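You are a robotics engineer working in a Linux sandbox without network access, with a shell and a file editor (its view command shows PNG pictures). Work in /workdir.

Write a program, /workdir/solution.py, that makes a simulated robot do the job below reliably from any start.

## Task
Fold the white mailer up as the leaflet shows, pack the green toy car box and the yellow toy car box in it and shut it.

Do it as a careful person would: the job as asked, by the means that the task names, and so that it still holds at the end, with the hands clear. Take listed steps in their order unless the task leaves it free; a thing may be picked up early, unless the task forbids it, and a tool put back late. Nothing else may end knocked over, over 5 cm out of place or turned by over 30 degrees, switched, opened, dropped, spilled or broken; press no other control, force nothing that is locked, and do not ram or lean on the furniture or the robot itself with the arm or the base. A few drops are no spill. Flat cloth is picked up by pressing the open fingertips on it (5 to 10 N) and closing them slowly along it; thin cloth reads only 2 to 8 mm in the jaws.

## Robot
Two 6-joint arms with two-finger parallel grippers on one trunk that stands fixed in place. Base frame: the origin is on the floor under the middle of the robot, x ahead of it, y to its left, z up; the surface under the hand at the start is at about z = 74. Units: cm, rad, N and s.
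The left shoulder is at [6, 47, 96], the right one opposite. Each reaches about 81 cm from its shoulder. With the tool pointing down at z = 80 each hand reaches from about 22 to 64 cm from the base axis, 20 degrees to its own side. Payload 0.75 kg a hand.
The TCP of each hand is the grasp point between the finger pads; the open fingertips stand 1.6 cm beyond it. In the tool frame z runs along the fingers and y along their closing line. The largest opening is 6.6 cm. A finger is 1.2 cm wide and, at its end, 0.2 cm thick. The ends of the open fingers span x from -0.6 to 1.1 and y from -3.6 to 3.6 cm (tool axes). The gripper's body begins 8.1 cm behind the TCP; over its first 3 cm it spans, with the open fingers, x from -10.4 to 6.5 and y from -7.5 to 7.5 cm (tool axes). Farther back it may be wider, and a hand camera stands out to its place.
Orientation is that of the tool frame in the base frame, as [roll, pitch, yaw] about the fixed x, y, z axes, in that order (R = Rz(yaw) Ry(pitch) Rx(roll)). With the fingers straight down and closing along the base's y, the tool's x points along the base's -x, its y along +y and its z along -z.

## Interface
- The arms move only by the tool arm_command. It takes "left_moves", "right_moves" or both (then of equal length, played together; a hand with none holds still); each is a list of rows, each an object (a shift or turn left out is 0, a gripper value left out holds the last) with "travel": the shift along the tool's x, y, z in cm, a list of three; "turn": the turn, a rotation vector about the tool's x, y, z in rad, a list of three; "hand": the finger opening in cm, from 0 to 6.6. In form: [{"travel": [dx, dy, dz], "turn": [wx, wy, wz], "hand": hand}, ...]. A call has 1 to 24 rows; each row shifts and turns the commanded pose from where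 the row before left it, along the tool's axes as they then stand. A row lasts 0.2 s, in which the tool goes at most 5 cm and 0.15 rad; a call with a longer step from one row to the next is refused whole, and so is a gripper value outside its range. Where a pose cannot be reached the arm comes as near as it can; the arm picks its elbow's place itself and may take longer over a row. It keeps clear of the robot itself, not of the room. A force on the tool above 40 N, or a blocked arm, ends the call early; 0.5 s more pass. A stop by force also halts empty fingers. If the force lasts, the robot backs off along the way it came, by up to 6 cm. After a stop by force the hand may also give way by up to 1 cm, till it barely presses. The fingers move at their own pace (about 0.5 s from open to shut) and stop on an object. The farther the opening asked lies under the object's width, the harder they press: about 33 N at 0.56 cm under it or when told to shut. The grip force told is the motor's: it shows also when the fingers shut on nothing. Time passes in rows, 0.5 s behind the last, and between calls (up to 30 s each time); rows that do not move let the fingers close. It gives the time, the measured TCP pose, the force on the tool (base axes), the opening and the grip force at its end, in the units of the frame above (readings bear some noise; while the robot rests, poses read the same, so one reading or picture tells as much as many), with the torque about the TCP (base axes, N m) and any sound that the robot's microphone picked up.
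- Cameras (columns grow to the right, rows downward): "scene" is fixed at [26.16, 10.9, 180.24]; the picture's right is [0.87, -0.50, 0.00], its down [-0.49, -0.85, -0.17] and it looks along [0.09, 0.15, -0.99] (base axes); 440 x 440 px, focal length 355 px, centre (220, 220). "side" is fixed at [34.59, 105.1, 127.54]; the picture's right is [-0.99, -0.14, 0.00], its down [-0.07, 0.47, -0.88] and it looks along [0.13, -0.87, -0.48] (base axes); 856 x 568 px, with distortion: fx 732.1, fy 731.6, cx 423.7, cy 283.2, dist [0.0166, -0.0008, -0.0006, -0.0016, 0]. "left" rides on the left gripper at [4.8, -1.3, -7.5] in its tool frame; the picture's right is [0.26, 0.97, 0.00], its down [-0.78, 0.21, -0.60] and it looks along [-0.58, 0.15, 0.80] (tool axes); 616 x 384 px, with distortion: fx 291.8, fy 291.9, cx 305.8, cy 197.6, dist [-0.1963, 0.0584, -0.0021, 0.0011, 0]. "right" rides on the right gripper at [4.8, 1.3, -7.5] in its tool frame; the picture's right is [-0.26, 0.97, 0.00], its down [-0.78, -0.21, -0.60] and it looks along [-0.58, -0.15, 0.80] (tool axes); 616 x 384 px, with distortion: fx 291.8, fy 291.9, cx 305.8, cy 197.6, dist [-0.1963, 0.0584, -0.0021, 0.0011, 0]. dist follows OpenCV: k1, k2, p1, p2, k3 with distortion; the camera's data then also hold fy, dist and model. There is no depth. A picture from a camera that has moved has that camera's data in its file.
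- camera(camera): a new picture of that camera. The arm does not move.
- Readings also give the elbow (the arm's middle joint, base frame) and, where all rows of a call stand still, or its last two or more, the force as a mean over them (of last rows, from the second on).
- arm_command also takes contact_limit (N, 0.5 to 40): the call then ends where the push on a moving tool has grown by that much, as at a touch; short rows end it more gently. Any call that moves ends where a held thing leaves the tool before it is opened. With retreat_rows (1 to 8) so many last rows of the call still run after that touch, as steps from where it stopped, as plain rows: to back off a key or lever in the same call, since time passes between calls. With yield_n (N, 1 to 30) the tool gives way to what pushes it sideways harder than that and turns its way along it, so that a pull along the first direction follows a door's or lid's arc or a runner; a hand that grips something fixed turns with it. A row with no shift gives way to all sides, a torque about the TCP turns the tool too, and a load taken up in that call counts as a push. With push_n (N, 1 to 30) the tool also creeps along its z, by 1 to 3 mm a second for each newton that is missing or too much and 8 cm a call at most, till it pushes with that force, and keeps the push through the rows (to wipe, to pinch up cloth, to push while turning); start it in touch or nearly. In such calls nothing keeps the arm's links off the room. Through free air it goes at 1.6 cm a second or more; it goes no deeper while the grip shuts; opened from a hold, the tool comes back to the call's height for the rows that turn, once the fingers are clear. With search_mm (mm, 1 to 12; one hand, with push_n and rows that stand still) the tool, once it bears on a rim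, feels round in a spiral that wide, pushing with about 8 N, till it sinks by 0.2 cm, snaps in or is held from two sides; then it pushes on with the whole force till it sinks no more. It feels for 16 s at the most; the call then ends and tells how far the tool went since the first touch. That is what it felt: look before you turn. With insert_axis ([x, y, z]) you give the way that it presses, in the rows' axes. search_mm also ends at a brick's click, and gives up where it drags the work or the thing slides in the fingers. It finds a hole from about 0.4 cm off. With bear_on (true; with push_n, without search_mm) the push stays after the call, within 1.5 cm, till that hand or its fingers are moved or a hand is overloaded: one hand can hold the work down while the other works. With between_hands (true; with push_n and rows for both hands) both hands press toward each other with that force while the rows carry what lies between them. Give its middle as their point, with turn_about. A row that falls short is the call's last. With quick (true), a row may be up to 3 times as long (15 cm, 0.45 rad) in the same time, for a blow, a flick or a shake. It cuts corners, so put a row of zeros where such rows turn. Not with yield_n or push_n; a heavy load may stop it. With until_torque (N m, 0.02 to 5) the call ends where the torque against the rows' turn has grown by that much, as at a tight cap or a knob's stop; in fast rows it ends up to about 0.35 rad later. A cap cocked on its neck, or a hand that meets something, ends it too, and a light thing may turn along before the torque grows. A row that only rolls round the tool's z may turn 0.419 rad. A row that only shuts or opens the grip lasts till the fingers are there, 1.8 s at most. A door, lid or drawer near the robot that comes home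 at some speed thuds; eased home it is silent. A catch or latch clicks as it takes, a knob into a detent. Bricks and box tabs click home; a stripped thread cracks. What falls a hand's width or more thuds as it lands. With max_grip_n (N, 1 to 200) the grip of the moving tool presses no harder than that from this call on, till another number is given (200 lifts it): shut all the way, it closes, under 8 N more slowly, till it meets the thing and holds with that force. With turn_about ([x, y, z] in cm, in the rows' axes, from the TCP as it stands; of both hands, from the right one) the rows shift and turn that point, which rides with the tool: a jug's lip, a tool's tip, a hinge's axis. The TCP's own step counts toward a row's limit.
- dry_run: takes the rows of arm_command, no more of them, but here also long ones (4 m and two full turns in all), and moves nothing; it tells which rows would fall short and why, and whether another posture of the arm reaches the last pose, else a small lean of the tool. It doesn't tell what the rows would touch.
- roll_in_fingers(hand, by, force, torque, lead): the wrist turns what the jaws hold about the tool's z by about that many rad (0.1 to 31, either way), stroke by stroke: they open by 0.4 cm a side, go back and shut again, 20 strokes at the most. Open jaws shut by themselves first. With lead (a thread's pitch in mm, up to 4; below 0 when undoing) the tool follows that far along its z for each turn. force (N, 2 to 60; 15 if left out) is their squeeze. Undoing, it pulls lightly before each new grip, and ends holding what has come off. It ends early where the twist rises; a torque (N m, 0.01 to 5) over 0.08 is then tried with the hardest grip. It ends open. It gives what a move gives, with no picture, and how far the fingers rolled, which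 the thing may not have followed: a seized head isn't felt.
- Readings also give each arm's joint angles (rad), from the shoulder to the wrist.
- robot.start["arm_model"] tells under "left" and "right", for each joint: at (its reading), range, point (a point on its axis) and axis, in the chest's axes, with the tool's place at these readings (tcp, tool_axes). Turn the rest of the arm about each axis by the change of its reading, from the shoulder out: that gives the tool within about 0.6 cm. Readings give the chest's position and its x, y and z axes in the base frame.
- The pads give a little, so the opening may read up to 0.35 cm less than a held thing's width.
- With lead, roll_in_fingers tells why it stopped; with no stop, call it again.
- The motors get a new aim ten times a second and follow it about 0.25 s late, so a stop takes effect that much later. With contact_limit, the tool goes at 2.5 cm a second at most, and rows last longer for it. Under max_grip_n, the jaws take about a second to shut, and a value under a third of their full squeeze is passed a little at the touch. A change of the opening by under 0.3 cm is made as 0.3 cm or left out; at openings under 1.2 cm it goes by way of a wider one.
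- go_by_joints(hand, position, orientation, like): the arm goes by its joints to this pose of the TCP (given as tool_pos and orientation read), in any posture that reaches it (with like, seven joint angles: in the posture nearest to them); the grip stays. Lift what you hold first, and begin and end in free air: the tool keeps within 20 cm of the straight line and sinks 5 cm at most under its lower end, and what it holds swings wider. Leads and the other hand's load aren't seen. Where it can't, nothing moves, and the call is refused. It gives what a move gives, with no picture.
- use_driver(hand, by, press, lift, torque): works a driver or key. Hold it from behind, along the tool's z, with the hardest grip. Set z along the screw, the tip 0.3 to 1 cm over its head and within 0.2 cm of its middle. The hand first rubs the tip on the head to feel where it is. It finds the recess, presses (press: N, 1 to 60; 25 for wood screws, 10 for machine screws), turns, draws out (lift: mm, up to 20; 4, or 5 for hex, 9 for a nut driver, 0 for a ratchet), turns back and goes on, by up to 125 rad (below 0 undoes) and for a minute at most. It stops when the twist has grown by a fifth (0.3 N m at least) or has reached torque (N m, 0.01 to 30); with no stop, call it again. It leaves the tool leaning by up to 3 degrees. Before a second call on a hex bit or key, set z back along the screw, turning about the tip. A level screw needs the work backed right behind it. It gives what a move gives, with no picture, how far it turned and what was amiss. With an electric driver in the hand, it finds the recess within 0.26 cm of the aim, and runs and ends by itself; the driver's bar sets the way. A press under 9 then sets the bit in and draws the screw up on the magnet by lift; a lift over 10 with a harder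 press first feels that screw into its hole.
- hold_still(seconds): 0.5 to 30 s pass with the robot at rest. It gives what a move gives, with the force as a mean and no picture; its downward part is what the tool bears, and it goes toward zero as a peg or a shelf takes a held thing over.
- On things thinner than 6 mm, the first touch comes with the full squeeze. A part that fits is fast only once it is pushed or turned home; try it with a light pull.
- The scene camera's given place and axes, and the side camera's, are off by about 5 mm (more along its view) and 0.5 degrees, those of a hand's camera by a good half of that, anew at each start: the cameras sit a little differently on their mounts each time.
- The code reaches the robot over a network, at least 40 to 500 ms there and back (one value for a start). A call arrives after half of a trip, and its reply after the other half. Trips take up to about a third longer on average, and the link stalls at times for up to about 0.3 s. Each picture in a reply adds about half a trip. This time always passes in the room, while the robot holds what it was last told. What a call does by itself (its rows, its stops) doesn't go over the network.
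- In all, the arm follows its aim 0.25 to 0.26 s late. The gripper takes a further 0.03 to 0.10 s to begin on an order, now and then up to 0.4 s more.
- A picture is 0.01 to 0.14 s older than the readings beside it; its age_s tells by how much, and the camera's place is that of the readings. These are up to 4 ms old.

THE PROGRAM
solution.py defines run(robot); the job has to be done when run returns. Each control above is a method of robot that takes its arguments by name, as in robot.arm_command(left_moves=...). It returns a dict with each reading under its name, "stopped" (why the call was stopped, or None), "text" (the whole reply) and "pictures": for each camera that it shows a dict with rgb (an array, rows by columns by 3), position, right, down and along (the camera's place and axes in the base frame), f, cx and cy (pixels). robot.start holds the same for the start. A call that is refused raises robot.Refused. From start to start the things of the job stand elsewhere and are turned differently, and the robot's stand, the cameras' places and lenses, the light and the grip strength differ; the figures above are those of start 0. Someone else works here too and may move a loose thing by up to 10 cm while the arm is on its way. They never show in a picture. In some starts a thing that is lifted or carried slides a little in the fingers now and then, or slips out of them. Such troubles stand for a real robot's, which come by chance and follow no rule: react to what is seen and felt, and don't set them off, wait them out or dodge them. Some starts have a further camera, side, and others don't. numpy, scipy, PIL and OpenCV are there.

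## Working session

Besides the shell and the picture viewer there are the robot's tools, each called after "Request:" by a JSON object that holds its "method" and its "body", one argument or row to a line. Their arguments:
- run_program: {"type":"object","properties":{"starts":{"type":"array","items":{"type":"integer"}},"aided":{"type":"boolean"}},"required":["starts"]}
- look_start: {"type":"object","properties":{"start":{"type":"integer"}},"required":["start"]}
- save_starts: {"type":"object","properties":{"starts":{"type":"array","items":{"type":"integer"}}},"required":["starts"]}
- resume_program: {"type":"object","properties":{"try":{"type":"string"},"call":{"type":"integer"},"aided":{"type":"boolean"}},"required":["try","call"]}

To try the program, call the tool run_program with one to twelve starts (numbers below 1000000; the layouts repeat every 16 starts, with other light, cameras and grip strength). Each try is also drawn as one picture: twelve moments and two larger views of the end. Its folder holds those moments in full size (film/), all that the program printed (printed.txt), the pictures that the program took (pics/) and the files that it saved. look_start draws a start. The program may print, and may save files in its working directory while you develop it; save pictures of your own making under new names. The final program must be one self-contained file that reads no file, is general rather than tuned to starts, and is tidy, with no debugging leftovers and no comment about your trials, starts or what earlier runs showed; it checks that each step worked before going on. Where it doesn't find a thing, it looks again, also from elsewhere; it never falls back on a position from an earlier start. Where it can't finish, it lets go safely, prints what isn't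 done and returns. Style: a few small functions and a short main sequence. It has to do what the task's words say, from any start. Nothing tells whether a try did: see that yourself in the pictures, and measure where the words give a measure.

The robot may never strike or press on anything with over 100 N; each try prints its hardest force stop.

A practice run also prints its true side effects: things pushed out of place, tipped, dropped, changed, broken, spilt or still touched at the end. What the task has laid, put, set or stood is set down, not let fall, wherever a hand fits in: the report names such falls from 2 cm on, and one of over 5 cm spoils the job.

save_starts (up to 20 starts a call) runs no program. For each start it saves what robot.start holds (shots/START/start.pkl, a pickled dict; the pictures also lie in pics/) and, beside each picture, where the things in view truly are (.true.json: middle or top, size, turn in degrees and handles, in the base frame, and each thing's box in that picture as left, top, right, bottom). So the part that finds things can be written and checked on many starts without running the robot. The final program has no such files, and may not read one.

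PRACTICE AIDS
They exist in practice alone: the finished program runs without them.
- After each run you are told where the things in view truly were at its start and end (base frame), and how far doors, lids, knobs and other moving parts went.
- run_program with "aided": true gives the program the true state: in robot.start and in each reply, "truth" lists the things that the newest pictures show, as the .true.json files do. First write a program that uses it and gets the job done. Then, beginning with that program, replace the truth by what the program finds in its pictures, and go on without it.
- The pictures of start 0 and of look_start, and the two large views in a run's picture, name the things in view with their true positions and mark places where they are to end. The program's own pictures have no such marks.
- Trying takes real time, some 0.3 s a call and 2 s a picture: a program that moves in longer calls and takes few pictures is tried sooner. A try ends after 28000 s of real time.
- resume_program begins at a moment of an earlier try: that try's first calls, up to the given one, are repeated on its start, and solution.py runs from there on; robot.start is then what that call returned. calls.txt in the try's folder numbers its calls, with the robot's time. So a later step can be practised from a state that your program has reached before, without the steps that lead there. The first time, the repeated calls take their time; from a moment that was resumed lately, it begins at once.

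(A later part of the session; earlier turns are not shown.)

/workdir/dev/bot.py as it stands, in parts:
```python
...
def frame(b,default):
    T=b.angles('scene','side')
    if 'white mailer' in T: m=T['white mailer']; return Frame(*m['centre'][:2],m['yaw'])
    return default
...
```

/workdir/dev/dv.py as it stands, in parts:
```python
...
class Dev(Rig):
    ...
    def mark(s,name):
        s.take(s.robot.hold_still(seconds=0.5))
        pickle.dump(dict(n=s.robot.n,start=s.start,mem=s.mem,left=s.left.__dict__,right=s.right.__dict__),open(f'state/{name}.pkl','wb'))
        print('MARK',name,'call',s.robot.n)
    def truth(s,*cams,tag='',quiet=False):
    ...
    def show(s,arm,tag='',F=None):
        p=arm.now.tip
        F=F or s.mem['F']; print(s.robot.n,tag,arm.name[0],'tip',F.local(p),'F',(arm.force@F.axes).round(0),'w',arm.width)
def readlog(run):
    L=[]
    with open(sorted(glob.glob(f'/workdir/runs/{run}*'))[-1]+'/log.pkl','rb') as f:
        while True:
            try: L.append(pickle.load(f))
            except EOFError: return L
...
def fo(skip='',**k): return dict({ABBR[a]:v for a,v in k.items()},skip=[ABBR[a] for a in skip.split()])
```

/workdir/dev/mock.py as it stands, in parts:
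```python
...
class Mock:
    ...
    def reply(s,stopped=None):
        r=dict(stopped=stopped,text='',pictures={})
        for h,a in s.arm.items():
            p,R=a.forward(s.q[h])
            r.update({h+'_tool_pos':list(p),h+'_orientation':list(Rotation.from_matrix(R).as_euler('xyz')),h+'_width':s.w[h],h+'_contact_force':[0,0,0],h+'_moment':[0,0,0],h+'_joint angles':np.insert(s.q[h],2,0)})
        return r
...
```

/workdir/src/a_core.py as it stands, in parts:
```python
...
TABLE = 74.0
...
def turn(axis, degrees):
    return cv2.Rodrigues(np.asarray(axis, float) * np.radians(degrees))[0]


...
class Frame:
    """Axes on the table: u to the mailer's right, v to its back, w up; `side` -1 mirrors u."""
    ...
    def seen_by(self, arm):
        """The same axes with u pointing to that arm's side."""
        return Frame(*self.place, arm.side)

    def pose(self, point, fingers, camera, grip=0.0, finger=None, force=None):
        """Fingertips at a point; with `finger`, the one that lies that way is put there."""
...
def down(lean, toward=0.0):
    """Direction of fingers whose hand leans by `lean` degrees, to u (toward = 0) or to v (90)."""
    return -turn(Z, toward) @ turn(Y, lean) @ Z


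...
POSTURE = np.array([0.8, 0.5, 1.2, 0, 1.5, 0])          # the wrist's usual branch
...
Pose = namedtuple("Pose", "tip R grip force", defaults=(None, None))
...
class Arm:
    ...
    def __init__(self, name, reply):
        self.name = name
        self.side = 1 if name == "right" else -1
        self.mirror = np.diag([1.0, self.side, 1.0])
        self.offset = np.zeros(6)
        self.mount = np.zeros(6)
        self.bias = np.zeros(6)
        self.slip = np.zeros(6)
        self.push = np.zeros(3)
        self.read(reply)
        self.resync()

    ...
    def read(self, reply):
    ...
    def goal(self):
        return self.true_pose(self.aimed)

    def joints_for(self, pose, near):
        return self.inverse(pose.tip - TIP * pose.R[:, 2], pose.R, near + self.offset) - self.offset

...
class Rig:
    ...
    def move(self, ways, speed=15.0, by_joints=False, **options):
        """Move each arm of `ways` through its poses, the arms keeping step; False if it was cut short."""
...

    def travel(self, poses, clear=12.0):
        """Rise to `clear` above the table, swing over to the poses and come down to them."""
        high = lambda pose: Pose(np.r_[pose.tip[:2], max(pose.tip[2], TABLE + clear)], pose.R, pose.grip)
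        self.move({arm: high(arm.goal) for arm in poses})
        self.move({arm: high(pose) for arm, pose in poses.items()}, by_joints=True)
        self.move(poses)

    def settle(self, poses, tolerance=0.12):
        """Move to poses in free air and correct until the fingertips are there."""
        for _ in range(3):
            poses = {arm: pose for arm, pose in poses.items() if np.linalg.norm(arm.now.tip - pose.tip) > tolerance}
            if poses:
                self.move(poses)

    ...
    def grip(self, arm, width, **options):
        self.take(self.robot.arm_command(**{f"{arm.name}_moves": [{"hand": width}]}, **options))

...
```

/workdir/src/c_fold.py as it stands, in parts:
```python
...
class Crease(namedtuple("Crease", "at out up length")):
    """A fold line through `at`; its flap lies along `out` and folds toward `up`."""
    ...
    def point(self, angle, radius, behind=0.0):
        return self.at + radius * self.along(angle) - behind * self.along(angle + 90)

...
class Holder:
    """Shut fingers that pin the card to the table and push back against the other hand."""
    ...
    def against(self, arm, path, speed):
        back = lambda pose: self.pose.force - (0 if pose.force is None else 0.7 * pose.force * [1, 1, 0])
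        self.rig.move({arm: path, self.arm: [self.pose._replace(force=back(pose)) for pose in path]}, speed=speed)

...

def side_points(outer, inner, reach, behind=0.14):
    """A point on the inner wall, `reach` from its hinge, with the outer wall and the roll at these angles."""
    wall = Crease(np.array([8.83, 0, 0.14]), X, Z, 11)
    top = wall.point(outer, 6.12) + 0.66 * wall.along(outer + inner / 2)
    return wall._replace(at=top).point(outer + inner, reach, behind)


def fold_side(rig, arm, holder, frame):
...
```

Request:
{"method": "resume_program", "body": {
  "try": "027_start14",
  "call": 111,
  "aided": true
}}

```text
start 14: the program ran to its end; ended at 291 s after 53 calls; force stops 0; side effects: none; picture: runs/030_start14/film.png
truly, at the start (base frame, cm): white mailer middle [32.3, 14.4, 74.1], turned -96.0 degrees; green toy car box middle [49.6, 42.4, 74.9], turned -28.0 degrees; white mailer inside top [32.7, 14.4, 74.3], turned -96.0 degrees; yellow toy car box middle [38.9, -11.4, 74.9], turned 20.0 degrees; white mailer right inner wall middle [30.2, -4.1, 74.1], turned to 0.0 degrees (shut 90.0, open 0.0); white mailer right wall top middle [30.6, -0.8, 74.1], turned to 0.0 degrees (shut 90.0, open 0.0); white mailer right back ear middle [39.3, 2.7, 74.1], turned to 0.0 degrees (shut 90.0, open 0.0); white mailer right outer wall middle [31.0, 2.6, 74.1], turned to -0.0 degrees (shut 90.0, open 0.0); white mailer right lid wing middle [47.8, 2.7, 74.1], turned to 0.0 degrees (shut 90.0, open 0.0); white mailer right front ear middle [22.8, 4.6, 74.1], turned to -0.0 degrees (shut 90.0, open 0.0); white mailer back wall middle [40.7, 13.5, 74.1], turned to -0.0 degrees (shut 90.0, open 0.0); white mailer lid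 middle [48.9, 12.6, 74.1], turned to -0.0 degrees (shut 90.0, open 0.0); white mailer front wall middle [23.9, 15.4, 74.1], turned to 0.0 degrees (shut 90.0, open 0.0); white mailer left inner wall middle [34.4, 32.9, 74.1], turned to 0.0 degrees (shut 90.0, open 0.0); white mailer left wall top middle [34.0, 29.6, 74.1], turned to 0.0 degrees (shut 90.0, open 0.0); white mailer left back ear middle [41.8, 24.3, 74.1], turned to 0.0 degrees (shut 90.0, open 0.0)
truly, at the end (base frame, cm): white mailer middle [39.6, 5.6, 74.2], turned -90.0 degrees; green toy car box middle [49.6, 42.4, 74.9], turned -28.0 degrees; white mailer inside top [40.0, 5.6, 74.3], turned -90.0 degrees; yellow toy car box middle [27.0, -24.1, 74.9], turned 0.0 degrees; white mailer left inner wall middle [39.5, 24.2, 74.2], turned to 0.1 degrees (shut 90.0, open 0.0); white mailer left wall top middle [39.5, 20.8, 74.2], turned to 1.2 degrees (shut 90.0, open 0.0); white mailer right inner wall middle [39.7, -13.0, 74.2], turned to -0.0 degrees (shut 90.0, open 0.0); white mailer left outer wall middle [39.5, 17.5, 74.2], turned to 0.0 degrees (shut 90.0, open 0.0); white mailer left front ear middle [35.1, 13.7, 77.8], turned to 96.9 degrees (shut 90.0, open 0.0); white mailer right wall top middle [39.7, -9.7, 74.2], turned to 0.6 degrees (shut 90.0, open 0.0); white mailer left back ear middle [43.7, 14.1, 77.7], turned to 89.7 degrees (shut 90.0, open 0.0); white mailer right outer wall middle [39.6, -6.3, 74.1], turned to -0.0 degrees (shut 90.0, open 0.0); white mailer left lid wing middle [48.9, 15.6, 84.8], turned to 0.1 degrees (shut 90.0, open 0.0); white mailer right front ear middle [35.2, -2.6, 77.8], turned to 97.4 degrees (shut 90.0, open 0.0); white mailer right back ear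 middle [43.8, -2.7, 77.7], turned to 94.3 degrees (shut 90.0, open 0.0); basket hoop middle [33.5, -38.5, 74.8], turned -90.0 degrees
truly, parts that move: white mailer right inner wall turns from 90 (shut) to 0 (open) degrees: 0 at the start, 0 to 0 on the way, -0 at the end; white mailer right wall top turns from 90 (shut) to 0 (open) degrees: 0 at the start, 0 to 0.6 on the way, 0.6 at the end; white mailer right back ear turns from 90 (shut) to 0 (open) degrees: 0 at the start, -6.2 to 172 on the way, 94.3 at the end; white mailer right outer wall turns from 90 (shut) to 0 (open) degrees: -0 at the start, -0.1 to -0 on the way, -0 at the end; white mailer right lid wing turns from 90 (shut) to 0 (open) degrees: 0 at the start, 0 to 0 on the way, 0 at the end; white mailer right front ear turns from 90 (shut) to 0 (open) degrees: -0 at the start, -34.9 to 172 on the way, 97.4 at the end; white mailer back wall turns from 90 (shut) to 0 (open) degrees: -0 at the start, -0 to 80.6 on the way, 69.4 at the end; white mailer lid turns from 90 (shut) to 0 (open) degrees: -0 at the start, -0 to -0 on the way, -0 at the end
122  r tip [5.63 3.88 1.32] F [-4.  5. -5.] w 0.0
123  T [38.6, 5.3, 74.2] -89.0  bw:64 fw:85 lbe:-10 lfe:-35 lwt:1 rbe:167 rfe:-35
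125  T [38.6, 5.3, 74.2] -89.0  lbe:-10 lfe:-35 lwt:1 rbe:94 rfe:-35
132  r tip [ 5.48 -3.87  1.24] F [-1.  5. -0.] w 0.0
133  T [39.0, 5.4, 74.2] -88.0  bw:64 fw:79 lbe:-10 lfe:-34 lwt:1 rbe:94 rfe:172
135  T [38.9, 5.4, 74.2] -88.0  fw:79 lbe:-10 lfe:-34 lwt:1 rbe:94 rfe:98
147  l tip [-5.58  4.    1.4 ] F [ 2.  4. -5.] w 0.0
148  T [39.2, 5.5, 74.2] -89.0  bw:69 fw:79 lbe:160 lfe:-34 lwt:1 rbe:94 rfe:98 rwt:1
150  T [39.2, 5.5, 74.2] -89.0  lbe:90 lfe:-34 lwt:1 rbe:94 rfe:97 rwt:1
157  l tip [-5.23 -4.48  1.31] F [-2. -2.  4.] w 0.0
158  T [39.6, 5.5, 74.2] -90.0  bw:69 fw:56 lbe:90 lfe:172 lwt:1 rbe:94 rfe:97 rwt:1
160  T [39.6, 5.5, 74.2] -90.0  fw:67 lbe:90 lfe:97 lwt:1 rbe:94 rfe:97 rwt:1
163  T [39.6, 5.6, 74.2] -90.0  lbe:90 lfe:97 lwt:1 rbe:94 rfe:97 rwt:1
MARK ears call 164
```

```bash
cd /workdir
python3 - <<'E'
s=open('src/c_fold.py').read()
s=s.replace('''def side_points(''','''def stand_wall(rig, arm, holder, frame, end):
    """Push the front (end = -1) or back (1) wall upright from outside."""
    side = frame.seen_by(arm)
    at = lambda u, v, w=3.5, force=None: side.pose([u, v * end, w], down(50, 12 * end), Y if end > 0 else -Y, force=force)
    rig.travel({arm: at(17, 10.5, 6)}, clear=8)
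    holder.against(arm, [at(12, 10.5), at(6.5, 9.5), at(6.5, 6.0, force=-3 * end * Y)], speed=8)
    rig.show(arm); rig.truth(arm.name,'side')
    holder.against(arm, [at(6.5, 9), at(17, 10.5, 6)], speed=12)


def hold_inside(rig, arm, frame):
    return Holder(rig, arm, frame, 1.5, -1.5, 22, camera=Y + 0.45 * X, clear=9)


def side_points(''')
open('src/c_fold.py','w').write(s)
E
cat > solution.py <<'E'
import sys; sys.path.insert(0,'/workdir/dev')
from dv import *
def run(robot):
    b=Dev(robot,('030','ears')); L,R=b.arms
    F=b.mem['F']=Frame(39.6,5.6,-90)
    b.mem['folds']=fo(fw=85,bw=83,lfe=95,rfe=95,lbe=92,rbe=92)
    H=hold_inside(b,R,F)
    stand_wall(b,L,H,F,-1); stand_wall(b,L,H,F,1)
    b.truth('side','scene')
    b.mark('stood')
    fold_side(b,L,H,F)
    b.mark('left')
E
python3 dev/mock.py | grep -i 'mock\|fail\|error'
```

```text
167 ** MOCK card rrail-t[4-4]0.4 of 12
173 ** MOCK card lf-fw[9-10]0.0 lf-lfe[9-10]0.0 of 11
182 ** MOCK card lf-lwg[8-10]0.0 lrail-lwg[8-10]0.0 lf-bw[9-10]0.0 lf-l[9-10]0.2 lf-lbe[9-10]0.0 of 11
185 ** MOCK card lf-bw[0-0]0.3 lf-l[0-0]0.3 lf-lbe[0-0]0.4 lf-lwg[0-0]0.0 lrail-lwg[0-0]0.0 of 7
213 ** MOCK card lf-lfe[0-0]0.4 of 3
215 ** MOCK card lf-lfe[0-0]0.3 of 3
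217 ** MOCK {'hands': -0.1}
217 ** MOCK card lf-lfe[0-1]0.2 of 2
219 ** MOCK {'hands': -0.1}
219 ** MOCK card lf-lfe[0-0]0.0 of 1
222 ** MOCK {'hands': -0.1}
mock done 226 calls 296 rows
```

```bash
cd /workdir && python3 - <<'E'
s=open('src/c_fold.py').read()
s=s.replace("at = lambda u, v, w=3.5, force=None: side.pose([u, v * end, w], down(50, 12 * end)","at = lambda u, v, w=2.6, force=None: side.pose([u, v * end, w], down(52, 25 * end)")
s=s.replace("at(17, 10.5, 6)","at(17, 9.5, 6)").replace("at(12, 10.5), at(6.5, 9.5), at(6.5, 6.0, force=-3 * end * Y)","at(12, 9.5), at(6.5, 8.8), at(6.5, 6.0, force=-4 * end * Y)")
s=s.replace("1.5, -1.5, 22, camera=Y + 0.45 * X, clear=9","1.3, -1.3, 25, camera=Y + 0.6 * X, clear=9")
open('src/c_fold.py','w').write(s)
E
python3 dev/mock.py | grep -i 'mock\|fail\|error'
```

```text
167 ** MOCK card rrail-t[3-4]0.3 of 11
173 ** MOCK card lf-fw[9-9]0.1 lf-lfe[9-9]0.1 of 10
179 ** MOCK card lf-lwg[19-23]0.0 of 24
180 ** MOCK card lf-lwg[0-6]0.0 of 18
182 ** MOCK card lf-lwg[8-9]0.0 lf-bw[9-9]0.0 lf-lbe[9-9]0.0 of 10
213 ** MOCK card lf-lfe[0-0]0.4 of 3
215 ** MOCK card lf-lfe[0-0]0.3 of 3
217 ** MOCK card lf-lfe[0-1]0.2 of 2
219 ** MOCK card lf-lfe[0-0]0.0 of 1
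mock done 226 calls 314 rows
```

```bash
cd /workdir && python3 - <<'E'
s=open('src/a_core.py').read()
i=s.index('    def travel('); j=s.index('    def settle(')
s=s[:i]+'''    def travel(self, poses, clear=12.0):
        """Rise to `clear` above the table, go over to the poses and come down; wide turns are made at the side."""
        high = lambda pose: Pose(np.r_[pose.tip[:2], max(pose.tip[2], TABLE + clear)], pose.R, pose.grip)
        self.move({arm: high(arm.goal) for arm in poses})
        turning = [arm for arm, pose in poses.items() if np.abs(arm.joints_for(pose, POSTURE) - arm.aimed).max() > 0.8]
        if turning:
            self.move({arm: Pose(arm.home, arm.goal.R) for arm in turning}, by_joints=True)
            self.move({arm: Pose(arm.home, poses[arm].R, poses[arm].grip) for arm in turning}, by_joints=True)
        self.move({arm: high(pose) for arm, pose in poses.items()}, by_joints=True)
        self.move(poses)

'''+s[j:]
s=s.replace("        self.offset = np.zeros(6)\n","        self.home = np.array([36, 5 - 22 * self.side, TABLE + 14])\n        self.offset = np.zeros(6)\n")
open('src/a_core.py','w').write(s)
E
python3 dev/mock.py | grep -i 'mock\|fail\|error'
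```

```text
177 ** MOCK card lf-fw[9-9]0.1 lf-lfe[9-9]0.1 of 10
187 ** MOCK card lf-lwg[8-9]0.0 lf-bw[9-9]0.0 lf-lbe[9-9]0.0 of 10
220 ** MOCK card lf-lfe[0-0]0.4 of 3
222 ** MOCK card lf-lfe[0-0]0.3 of 3
224 ** MOCK card lf-lfe[0-1]0.2 of 2
226 ** MOCK card lf-lfe[0-0]0.0 of 1
mock done 233 calls 369 rows
```

Request:
{"method": "resume_program", "body": {
  "try": "030_start14",
  "call": 164,
  "aided": true
}}

```text
start 14: the program ran to its end; ended at 409 s after 69 calls; force stops 0; side effects: swap mailer is still touched; swap mailer left inner is still touched; picture: runs/031_start14/film.png
truly, at the start (base frame, cm): white mailer middle [32.3, 14.4, 74.1], turned -96.0 degrees; green toy car box middle [49.6, 42.4, 74.9], turned -28.0 degrees; white mailer inside top [32.7, 14.4, 74.3], turned -96.0 degrees; yellow toy car box middle [38.9, -11.4, 74.9], turned 20.0 degrees; white mailer right inner wall middle [30.2, -4.1, 74.1], turned to 0.0 degrees (shut 90.0, open 0.0); white mailer right wall top middle [30.6, -0.8, 74.1], turned to 0.0 degrees (shut 90.0, open 0.0); white mailer right back ear middle [39.3, 2.7, 74.1], turned to 0.0 degrees (shut 90.0, open 0.0); white mailer right outer wall middle [31.0, 2.6, 74.1], turned to -0.0 degrees (shut 90.0, open 0.0); white mailer right lid wing middle [47.8, 2.7, 74.1], turned to 0.0 degrees (shut 90.0, open 0.0); white mailer right front ear middle [22.8, 4.6, 74.1], turned to -0.0 degrees (shut 90.0, open 0.0); white mailer back wall middle [40.7, 13.5, 74.1], turned to -0.0 degrees (shut 90.0, open 0.0); white mailer lid middle [48.9, 12.6, 74.1], turned to -0.0 degrees (shut 90.0, open 0.0); white mailer front wall middle [23.9, 15.4, 74.1], turned to 0.0 degrees (shut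 90.0, open 0.0); white mailer left inner wall middle [34.4, 32.9, 74.1], turned to 0.0 degrees (shut 90.0, open 0.0); white mailer left wall top middle [34.0, 29.6, 74.1], turned to 0.0 degrees (shut 90.0, open 0.0); white mailer left back ear middle [41.8, 24.3, 74.1], turned to 0.0 degrees (shut 90.0, open 0.0)
truly, at the end (base frame, cm): white mailer middle [39.7, 5.4, 74.1], turned -89.0 degrees; green toy car box middle [49.6, 42.4, 74.9], turned -28.0 degrees; white mailer inside top [40.1, 5.4, 74.3], turned -89.0 degrees; yellow toy car box middle [27.0, -24.1, 74.9], turned 0.0 degrees; white mailer left inner wall middle [39.6, 15.1, 81.2], turned to 49.1 degrees (shut 90.0, open 0.0); white mailer front wall middle [34.1, 5.3, 77.2], turned to 85.1 degrees (shut 90.0, open 0.0); white mailer right front ear middle [36.6, -2.8, 77.3], turned to 97.4 degrees (shut 90.0, open 0.0); white mailer left wall top middle [39.5, 17.8, 79.4], turned to 47.5 degrees (shut 90.0, open 0.0); white mailer left front ear middle [36.3, 13.9, 77.3], turned to 89.3 degrees (shut 90.0, open 0.0); white mailer back wall middle [45.6, 5.5, 77.2], turned to 81.3 degrees (shut 90.0, open 0.0); white mailer right back ear middle [43.4, -2.9, 77.4], turned to 94.3 degrees (shut 90.0, open 0.0); white mailer left outer wall middle [39.6, 16.1, 76.6], turned to 53.6 degrees (shut 90.0, open 0.0); white mailer left back ear middle [43.1, 14.0, 77.4], turned to 87.6 degrees (shut 90.0, open 0.0); white mailer right outer wall middle [39.9, -6.5, 74.2], turned to 0.2 degrees (shut 90.0, open 0.0); white mailer left lid wing middle [46.7, 15.5, 85.4], turned to 1.0 degrees (shut 90.0, open 0.0); white mailer lid middle [46.8, 5.5, 85.4], turned to 0.1 degrees (shut 90.0, open 0.0)
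truly, parts that move: white mailer right inner wall turns from 90 (shut) to 0 (open) degrees: 0 at the start, 0 to 0 on the way, -0 at the end; white mailer right wall top turns from 90 (shut) to 0 (open) degrees: 0 at the start, 0 to 0.6 on the way, 0.6 at the end; white mailer right back ear turns from 90 (shut) to 0 (open) degrees: 0 at the start, -6.2 to 172 on the way, 94.3 at the end; white mailer right outer wall turns from 90 (shut) to 0 (open) degrees: -0 at the start, -0.1 to 0.2 on the way, 0.2 at the end; white mailer right lid wing turns from 90 (shut) to 0 (open) degrees: 0 at the start, 0 to 0 on the way, 0 at the end; white mailer right front ear turns from 90 (shut) to 0 (open) degrees: -0 at the start, -34.9 to 172 on the way, 97.4 at the end; white mailer back wall turns from 90 (shut) to 0 (open) degrees: -0 at the start, -0 to 92.5 on the way, 81.3 at the end; white mailer lid turns from 90 (shut) to 0 (open) degrees: -0 at the start, -0 to 0.1 on the way, 0.1 at the end
177  l tip [-6.46 -5.93  2.71] F [-3. -8.  3.] w 0.0
179  T [39.6, 5.6, 74.1] -90.0  bw:69 fw:92 lbe:90 lfe:97 lwt:1 rbe:94 rfe:97 rwt:1
187  l tip [-6.08  5.55  2.81] F [ 4. 11. -4.] w 0.0
189  T [39.6, 5.6, 74.1] -90.0  bw:92 fw:86 lbe:90 lfe:97 llw:1 lwt:1 rbe:94 rfe:97 rwt:1
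192  T [39.6, 5.6, 74.1] -90.0  bw:81 fw:86 lbe:90 lfe:97 llw:1 lwt:1 rbe:94 rfe:97 rwt:1
MARK stood call 193
floor [ 0.91  0.1  -0.03]
edge [ 0.16  0.28 -0.  ]
205  T [39.6, 5.6, 74.1] -90.0  bw:81 fw:86 lbe:90 lfe:97 liw:12 llw:1 lwt:5 rbe:94 rfe:97
208  T [39.6, 5.6, 74.1] -90.0  bw:81 fw:86 lbe:90 lfe:97 liw:34 llw:1 low:38 lwt:57 rbe:94 rfe:97
210  T [39.6, 5.6, 74.1] -90.0  bw:81 fw:86 lbe:90 lfe:97 liw:15 llw:1 low:15 rbe:94 rfe:97 rwt:1
MARK sideleft call 211
215  T [39.6, 5.6, 74.1] -90.0  bw:81 fw:86 lbe:90 lfe:97 liw:29 llw:1 low:71 lwt:60 rbe:94 rfe:97
216  l tip [-8.22 -2.26  5.71] F [-3. -2.  3.] w 4.47
217  T [39.6, 5.6, 74.1] -90.0  bw:81 fw:86 lbe:90 lfe:97 liw:29 llw:1 low:80 lwt:64 rbe:94 rfe:97
218  l tip [-6.96 -2.23  4.52] F [-7. -3.  5.] w 4.5
219  T [39.6, 5.6, 74.1] -90.0  bw:82 fw:86 lbe:94 lfe:97 liw:32 llw:1 low:91 lwt:76 rbe:94 rfe:97
220 >> ['stopped in row 3 (left hand): the held thing left the tool; the commanded pose is now the measured one']
220  l tip [-7.3  -2.19  3.3 ] F [-1. -1.  2.] w 3.33
221  T [39.6, 5.5, 74.1] -90.0  bw:82 fw:85 lbe:95 lfe:97 liw:60 llw:1 low:90 lwt:80 rbe:94 rfe:97
222  l tip [-7.84 -2.1   2.94] F [-6. -3.  8.] w 1.82
223  T [39.7, 5.4, 74.1] -89.0  bw:83 fw:85 lbe:93 lfe:93 liw:83 llw:1 low:90 lwt:82 rbe:94 rfe:97
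224  l tip [-7.97 -2.06  3.04] F [-6. -3.  8.] w 1.77
225  T [39.7, 5.4, 74.1] -89.0  bw:83 fw:85 lbe:93 lfe:94 liw:85 llw:1 low:91 lwt:81 rbe:94 rfe:97
226  l tip [-7.98 -2.07  3.06] F [-4. -3.  8.] w 1.77
228  T [39.7, 5.4, 74.1] -89.0  bw:83 fw:85 lbe:93 lfe:94 liw:86 llw:1 low:91 lwt:80 rbe:94 rfe:97
232  T [39.7, 5.4, 74.1] -89.0  bw:81 fw:85 lbe:88 lfe:89 liw:49 llw:1 low:54 lwt:48 rbe:94 rfe:97
MARK left call 233
```

```bash
cd /workdir && python3 dev/mont.py last left 3 0.7 6: && cp view/a.png view/b.png && python3 dev/mont.py last side 2 300 60 620 360 2 3:
```

```text
/workdir/runs/031_start14 7 (807, 1293, 3)
/workdir/runs/031_start14 3 (1200, 1280, 3)
```

View /workdir/view/a.png

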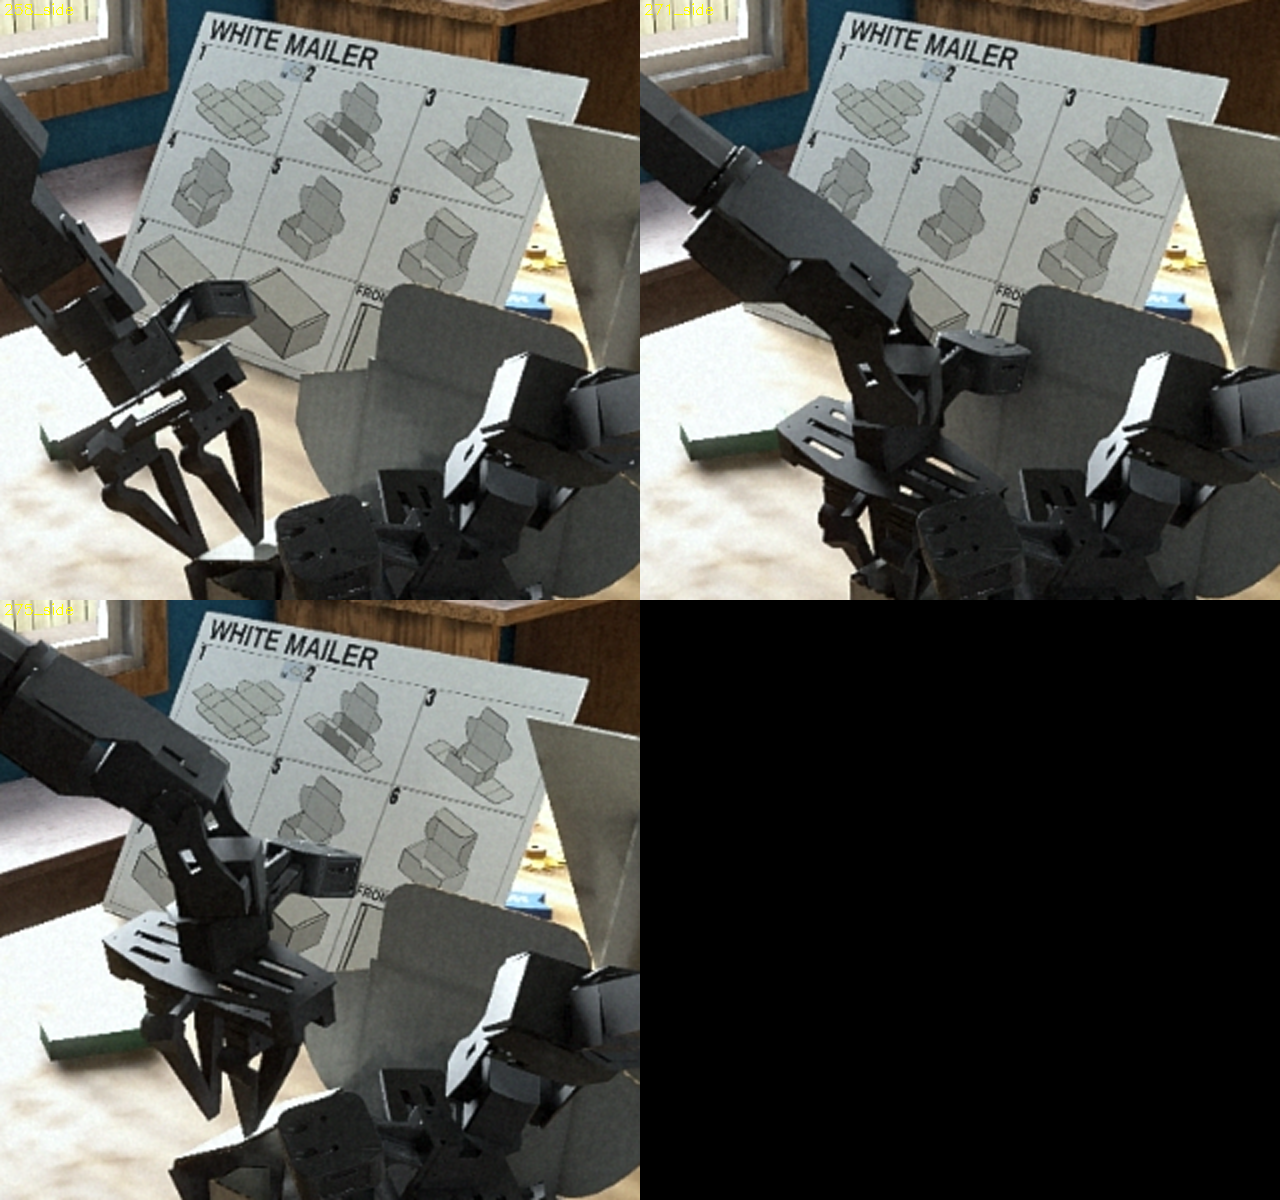

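View /workdir/view/b.png

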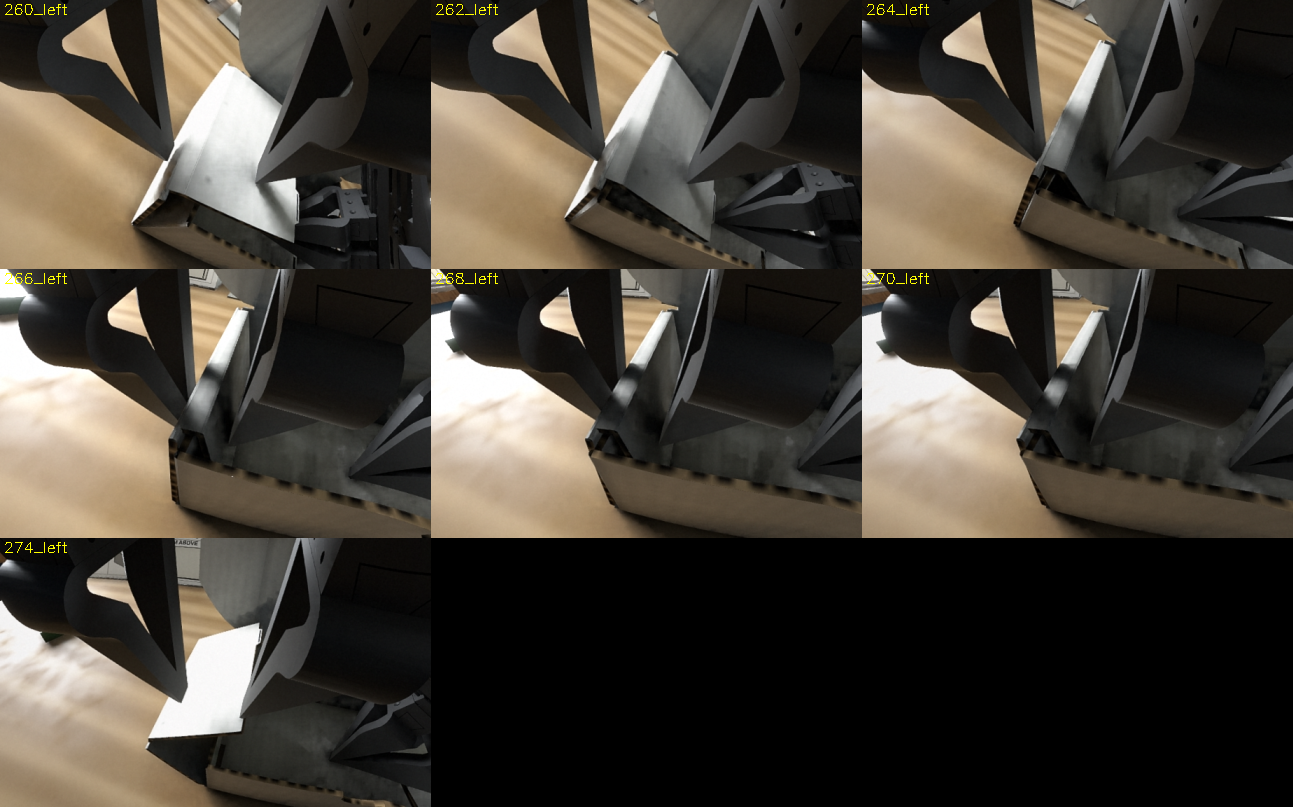

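```bash
cd /workdir && python3 - <<'E'
import sys; sys.path.insert(0,'/workdir/dev')
from dv import *
L=readlog('031')
for l in L:
    if 214<=l['n']<=230 and l['kind']=='arm_command':
        r=l['r']; print(l['n'],[round(m.get('hand',-1),2) for m in l['kw']['left_moves']],r['left_width'],r['left_gripper_force'],r['left_contact_force'],r['right_contact_force'],r.get('sound'))
print([l for l in L if l['n']==226][0]['r']['text'])
T=[l for l in L if l['n']==227][0]['r']['truth']
for t in T:
    if 'left' in t['name']: print(t)
E
python3 dev/mont.py last left 1 200 0 500 300 3 11:12
```

```text
216 [4.48, 4.48, 4.48] 4.47 0.0 [-2.0, 2.9, 3.2] [-1.9, -3.9, 26.7] None
218 [4.62, 4.62, 4.62, 4.62] 4.5 0.2 [-3.5, 7.0, 4.6] [-1.4, -4.1, 26.1] None
220 [3.47, 3.47, 3.47] 3.33 0.9 [-0.6, 1.0, 1.5] [-1.8, -4.1, 3.1] None
222 [1.97, 1.97, 1.97, 1.97, 1.97] 1.82 6.1 [-3.5, 6.4, 8.0] [-5.9, -7.8, 26.4] None
224 [0.94, 0.94] 1.77 31.6 [-2.9, 5.8, 8.1] [-5.7, -7.2, 26.4] None
226 [0] 1.77 19.7 [-3.5, 4.2, 8.0] [-5.3, -6.8, 26.1] None
229 [3] 2.96 0.7 [-1.5, 2.5, 2.8] [-6.8, -8.7, 26.7] None
230 [3.0, 3.0, 3.0, 3.0] 2.96 0.0 [-0.2, 1.1, -4.2] [-5.7, -6.5, 25.4] None
t: 403.9
left_tool_pos: [37.14, 12.16, 78.83]
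left_orientation: [3.054, 0.241, 3.041]
left_contact_force: [-3.5, 4.2, 8.0]
left_mean force: [-3.44, 5.0, 9.03]
left_moment: [-0.66, 0.14, 0.18]
left_width: 1.77
left_gripper_force: 19.7
left_joint angles: [0.942, 0.593, 0.0, 1.679, -0.332, 0.801, 1.073]
left_elbow: [18.79, 29.4, 117.49]
right_tool_pos: [38.92, 3.44, 76.15]
right_orientation: [-2.738, 0.22, -0.519]
right_contact_force: [-5.3, -6.8, 26.1]
right_mean force: [-5.76, -7.38, 25.88]
right_moment: [-0.07, -0.07, 0.06]
right_width: 0.0
right_gripper_force: 26.6
right_joint angles: [0.909, 0.906, 0.0, 1.216, 0.415, 0.681, -1.95]
right_elbow: [22.79, -25.49, 109.78]
left joints allow a turn about the tool's z of: [4.014, -1.92]
chest position: [-0.04, -0.0, 96.0]
chest axes: [[1.0, 0.0, 0.0005], [0.0, 1.0, 0.0001], [-0.0005, -0.0001, 1.0]]
{'name': 'white mailer left front ear', 'centre': [36.3, 13.7, 77.2], 'handles': [[38.2, 13.6, 77.0]], 'moves': 'turns', 'axis': [0.08, 0.0, -1.0], 'pivot': [33.9, 13.8, 77.3], 'now': 93.8, 'shut_open': [90.0, 0.0]}
{'name': 'white mailer left inner wall', 'centre': [39.6, 12.8, 77.4], 'handles': [[39.6, 12.3, 75.3]], 'moves': 'turns', 'axis': [1.0, 0.02, 0.0], 'pivot': [39.6, 13.5, 80.4], 'now': 85.6, 'shut_open': [90.0, 0.0]}
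{'name': 'white mailer left outer wall', 'centre': [39.6, 14.2, 77.2], 'moves': 'turns', 'axis': [1.0, 0.02, 0.0], 'pivot': [39.6, 14.2, 74.1], 'now': 90.6, 'shut_open': [90.0, 0.0]}
{'name': 'white mailer left wall top', 'centre': [39.6, 13.8, 80.3], 'moves': 'turns', 'axis': [1.0, 0.02, 0.0], 'pivot': [39.6, 14.2, 80.2], 'now': 80.3, 'shut_open': [90.0, 0.0]}
{'name': 'white mailer left back ear', 'centre': [43.0, 13.8, 77.3], 'handles': [[41.2, 13.7, 77.2]], 'moves': 'turns', 'axis': [0.13, 0.0, 0.99], 'pivot': [45.4, 14.0, 77.3], 'now': 93.3, 'shut_open': [90.0, 0.0]}
{'name': 'white mailer left lid wing', 'centre': [46.4, 15.4, 85.4], 'handles': [[46.4, 17.6, 86.5]], 'moves': 'turns', 'axis': [0.12, 0.0, 0.99], 'pivot': [46.4, 13.2, 85.2], 'now': 1.0, 'shut_open': [90.0, 0.0]}
/workdir/runs/031_start14 1 (900, 900, 3)
```

View /workdir/view/a.png

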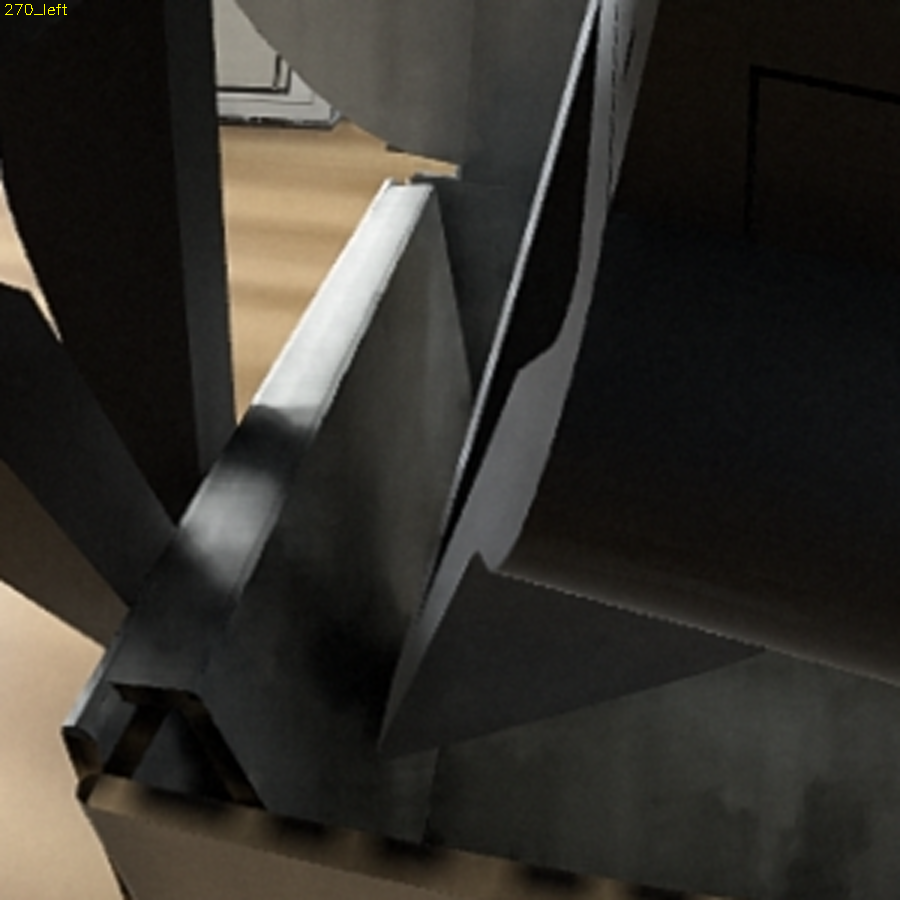

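```bash
cd /workdir
cat > solution.py <<'E'
import sys; sys.path.insert(0,'/workdir/dev')
from dv import *
def run(robot):
    b=Dev(robot,('031','sideleft')); L,R=b.arms; arm=L; rig=b
    F=b.mem['F']=Frame(39.6,5.6,-90)
    holder=Holder.__new__(Holder); holder.rig=b; holder.arm=R
    holder.pose=F.seen_by(R).pose([1.3,-1.3,CARD+.05],down(25),Y+.6*X,force=-22*Z)
    side = F.seen_by(arm)
    def jaws(point, lean, grip, force=None):
        return side.pose(np.array(point) - 2.1 * Y, turn(Y, lean) @ turn(X, 10) @ -Z, -Y, grip, -X, force)
    def astride(outer, inner, reach, height):
        a = side_points(outer, inner, reach)
        c = Crease(np.array([8.83, 0, 0.14]), X, Z, 11).point(outer, height, 0.14)
        return jaws(a, np.degrees(np.arctan2(a[2] - c[2], c[0] - a[0])), np.linalg.norm(a - c), -Z)
    rig.move({arm: [jaws([24, 0, 11], 30, 0), jaws([23.5, 0, 1.5], 35, 0)]})
    path = [jaws([20, 0, 2.3], 35, 0)]
    path += [jaws(side_points(a, c, s), 35, grip, -X) for a, c, s, grip in
             ((10, 45, 4, 0), (20, 60, 3.7, 1), (30, 75, 3.5, 3), (45, 85, 3.5, 5), (60, 90, 3.5, 6), (68, 95, 3.5, 5.4))]
    holder.against(arm, path, speed=5)
    for row in ((75, 100, 3.5, 4.3), (88, 110, 3.6, 3.3), (89, 140, 4.2, 2.0), (89, 152, 4.9, 1.4)):
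        holder.against(arm, [astride(*row)], speed=3)
    def st(tag):
        rig.show(arm,tag); T=rig.truth(arm.name,quiet=True); print('   ',[T[k]['now'] for k in('left outer wall','left wall top','left inner wall','left front ear','left back ear') if k in T],rig.reply['left_gripper_force'])
    st('a'); b.mark('astride')
    for row in ((89, 158, 5, 1.3),(89, 163, 5, 1.2),(89, 168, 5, 1.2),(89,174,5,1.2)):
        holder.against(arm, [astride(*row)], speed=3); st(row)
    rig.grip(arm,0); st('shut')
    p=arm.goal
    rig.move({arm:Pose(p.tip,p.R,None,8*Z)},speed=2); st('lift')
    rig.move({arm:Pose(p.tip,p.R,None,-8*Z)},speed=2); st('press')
    rig.move({arm:Pose(p.tip,p.R,2.5)},speed=2); st('open')
E
python3 dev/mock.py | grep -i 'mock\|fail\|error'
```

```text
Traceback (most recent call last):
  File "/workdir/dev/mock.py", line 98, in <module>
    ns={}; exec(src,ns); ns['run'](M); print('mock done',M.n,'calls',M.rows,'rows')
                         ~~~~~~~~~^^^
  File "<string>", line 24, in run
  File "<string>", line 23, in st
KeyError: 'left_gripper_force'
```

Request:
{"method": "resume_program", "body": {
  "try": "031_start14",
  "call": 211,
  "aided": true
}}

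```text
start 14: the program ran to its end; ended at 415 s after 24 calls; force stops 0; side effects: swap mailer is still touched; swap mailer left inner is still touched; picture: runs/032_start14/film.png
truly, at the start (base frame, cm): white mailer middle [32.3, 14.4, 74.1], turned -96.0 degrees; green toy car box middle [49.6, 42.4, 74.9], turned -28.0 degrees; white mailer inside top [32.7, 14.4, 74.3], turned -96.0 degrees; yellow toy car box middle [38.9, -11.4, 74.9], turned 20.0 degrees; white mailer right inner wall middle [30.2, -4.1, 74.1], turned to 0.0 degrees (shut 90.0, open 0.0); white mailer right wall top middle [30.6, -0.8, 74.1], turned to 0.0 degrees (shut 90.0, open 0.0); white mailer right back ear middle [39.3, 2.7, 74.1], turned to 0.0 degrees (shut 90.0, open 0.0); white mailer right outer wall middle [31.0, 2.6, 74.1], turned to -0.0 degrees (shut 90.0, open 0.0); white mailer right lid wing middle [47.8, 2.7, 74.1], turned to 0.0 degrees (shut 90.0, open 0.0); white mailer right front ear middle [22.8, 4.6, 74.1], turned to -0.0 degrees (shut 90.0, open 0.0); white mailer back wall middle [40.7, 13.5, 74.1], turned to -0.0 degrees (shut 90.0, open 0.0); white mailer lid middle [48.9, 12.6, 74.1], turned to -0.0 degrees (shut 90.0, open 0.0); white mailer front wall middle [23.9, 15.4, 74.1], turned to 0.0 degrees (shut 90.0, open 0.0); white mailer left inner wall middle [34.4, 32.9, 74.1], turned to 0.0 degrees (shut 90.0, open 0.0); white mailer left wall top middle [34.0, 29.6, 74.1], turned to 0.0 degrees (shut 90.0, open 0.0); white mailer left back ear middle [41.8, 24.3, 74.1], turned to 0.0 degrees (shut 90.0, open 0.0)
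truly, at the end (base frame, cm): white mailer middle [39.7, 5.5, 74.1], turned -90.0 degrees; green toy car box middle [49.6, 42.4, 74.9], turned -28.0 degrees; white mailer inside top [40.1, 5.5, 74.3], turned -90.0 degrees; yellow toy car box middle [27.0, -24.1, 74.9], turned 0.0 degrees; white mailer left front ear middle [36.3, 14.0, 77.2], turned to 89.4 degrees (shut 90.0, open 0.0); white mailer left outer wall middle [39.6, 14.4, 77.2], turned to 89.4 degrees (shut 90.0, open 0.0); white mailer left inner wall middle [39.6, 13.3, 77.5], turned to 103.1 degrees (shut 90.0, open 0.0); white mailer left wall top middle [39.6, 14.1, 80.4], turned to 69.1 degrees (shut 90.0, open 0.0); white mailer front wall middle [34.0, 5.5, 77.2], turned to 85.3 degrees (shut 90.0, open 0.0); white mailer left back ear middle [43.1, 14.1, 77.4], turned to 89.4 degrees (shut 90.0, open 0.0); white mailer right front ear middle [36.4, -2.7, 77.2], turned to 97.4 degrees (shut 90.0, open 0.0); white mailer back wall middle [45.5, 5.5, 77.2], turned to 82.1 degrees (shut 90.0, open 0.0); white mailer right back ear middle [43.1, -2.8, 77.4], turned to 94.3 degrees (shut 90.0, open 0.0); white mailer right outer wall middle [39.7, -6.4, 74.2], turned to 0.1 degrees (shut 90.0, open 0.0); white mailer lid middle [46.6, 5.6, 85.4], turned to 0.1 degrees (shut 90.0, open 0.0); white mailer left lid wing middle [46.5, 15.5, 85.4], turned to 1.0 degrees (shut 90.0, open 0.0)
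truly, parts that move: white mailer right inner wall turns from 90 (shut) to 0 (open) degrees: 0 at the start, 0 to 0 on the way, -0 at the end; white mailer right wall top turns from 90 (shut) to 0 (open) degrees: 0 at the start, 0 to 0.6 on the way, 0.6 at the end; white mailer right back ear turns from 90 (shut) to 0 (open) degrees: 0 at the start, 0 to 94.3 on the way, 94.3 at the end; white mailer right outer wall turns from 90 (shut) to 0 (open) degrees: -0 at the start, -0 to 0.1 on the way, 0.1 at the end; white mailer right lid wing turns from 90 (shut) to 0 (open) degrees: 0 at the start, 0 to 0 on the way, 0 at the end; white mailer right front ear turns from 90 (shut) to 0 (open) degrees: -0 at the start, -0 to 97.4 on the way, 97.4 at the end; white mailer back wall turns from 90 (shut) to 0 (open) degrees: -0 at the start, -0 to 92.5 on the way, 82.1 at the end; white mailer lid turns from 90 (shut) to 0 (open) degrees: -0 at the start, -0 to 0.1 on the way, 0.1 at the end
217 a l tip [-7.35 -2.22  1.75] F [-5. -3.  5.] w 3.17
    [88.6, 80.0, 73.9, 89.9, 89.2] 3.4
MARK astride call 219
220 >> ['stopped in row 1 (left hand): the held thing left the tool; the commanded pose is now the measured one']
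220 (89, 158, 5, 1.3) l tip [-7.61 -2.35  1.44] F [-1. -1.  0.] w 2.6
    [88.7, 79.9, 80.2, 89.9, 89.2] 1.5
222 (89, 163, 5, 1.2) l tip [-7.76 -2.23  1.43] F [-4. -3.  4.] w 2.55
    [88.8, 79.6, 84.2, 89.9, 89.2] 0.6
224 (89, 168, 5, 1.2) l tip [-7.99 -2.3   1.37] F [-4. -4.  4.] w 1.98
    [89.0, 80.0, 88.4, 89.5, 89.3] 1.5
226 (89, 174, 5, 1.2) l tip [-8.28 -2.26  1.31] F [-5. -3.  5.] w 1.3
    [89.6, 70.2, 105.3, 89.4, 89.4] 4.6
228 shut l tip [-8.43 -2.2   1.27] F [-6. -5.  6.] w 0.83
    [90.0, 68.9, 111.1, 89.5, 89.5] 21.5
230 lift l tip [-8.43 -2.21  1.27] F [-4. -4. -1.] w 0.83
    [90.0, 69.1, 110.9, 89.5, 89.5] 20.9
232 press l tip [-8.43 -2.3   1.26] F [-7. -4. 14.] w 0.83
    [90.0, 69.2, 110.8, 89.5, 89.5] 21.2
234 open l tip [-8.47 -2.45  0.78] F [-1. -1. -0.] w 2.55
    [89.4, 69.1, 103.1, 89.4, 89.4] 0.8
```

```bash
cd /workdir
cat > solution.py <<'E'
import sys; sys.path.insert(0,'/workdir/dev')
from dv import *
def run(robot):
    b=Dev(robot,('032','astride')); L,R=b.arms; arm=L; rig=b
    F=b.mem['F']=Frame(39.7,5.5,-90)
    holder=Holder.__new__(Holder); holder.rig=b; holder.arm=R
    holder.pose=F.seen_by(R).pose([1.3,-1.3,CARD+.05],down(25),Y+.6*X,force=-22*Z)
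    side = F.seen_by(arm)
    def jaws(w, lean, grip, force=None):
        return side.pose([9.0,-2.1,w], turn(Y, lean) @ turn(X, 10) @ -Z, -Y, grip, X, force)
    def st(tag):
        rig.show(arm,tag); f=rig.reply.get('left_gripper_force'); T=rig.truth(arm.name,quiet=True); print('   ',[T[k]['now'] for k in('left outer wall','left wall top','left inner wall','left front ear','left back ear') if k in T],f)
    def go(p):
        for k in range(2): holder.against(arm,[p],speed=2)
    go(jaws(1.5,5,2.2)); st('2.2')
    go(jaws(1.5,5,1.3)); st('1.3')
    rig.grip(arm,0,max_grip_n=8); st('shut')
    b.mark('pinched')
    for f in (8,16,24):
        p=jaws(1.2,5,0.9,-f*Z)._replace(grip=None); go(p); st(f)
    p=jaws(1.0,-10,0.9,-10*Z)._replace(grip=None); go(p); st('tilt')
    rig.grip(arm,2,max_grip_n=200); st('open')
    rig.move({arm:jaws(1.5,0,4)},speed=2); st('open')
E
python3 dev/mock.py | grep -i 'mock\|fail\|error'
```

```text
226 ** MOCK card lf-lfe[0-0]0.0 of 1
229 ** MOCK card lf-lfe[0-1]0.0 lf-fw[0-1]0.3 of 2
230 ** MOCK card lf-lfe[0-0]0.0 lf-fw[0-0]0.3 of 1
232 ** MOCK card lf-lfe[0-1]0.0 lf-fw[0-1]0.3 of 2
233 ** MOCK card lf-lfe[0-0]0.0 lf-fw[0-0]0.3 of 1
235 ** MOCK card lf-lfe[0-1]0.0 lf-fw[0-1]0.3 of 2
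236 ** MOCK card lf-lfe[0-0]0.0 lf-fw[0-0]0.3 of 1
238 ** MOCK {'hands': -0.2}
238 ** MOCK card lf-fw[0-2]0.1 lf-lfe[0-2]0.0 of 3
239 ** MOCK {'hands': -0.2}
239 ** MOCK card lf-fw[0-0]0.1 lf-lfe[0-0]0.0 of 1
241 ** MOCK {'hands': -0.2}
241 ** MOCK card lf-fw[0-0]0.2 of 1
243 ** MOCK {'hands': -0.3}
243 ** MOCK card lf-fw[0-0]0.3 of 5
mock done 244 calls 26 rows
```

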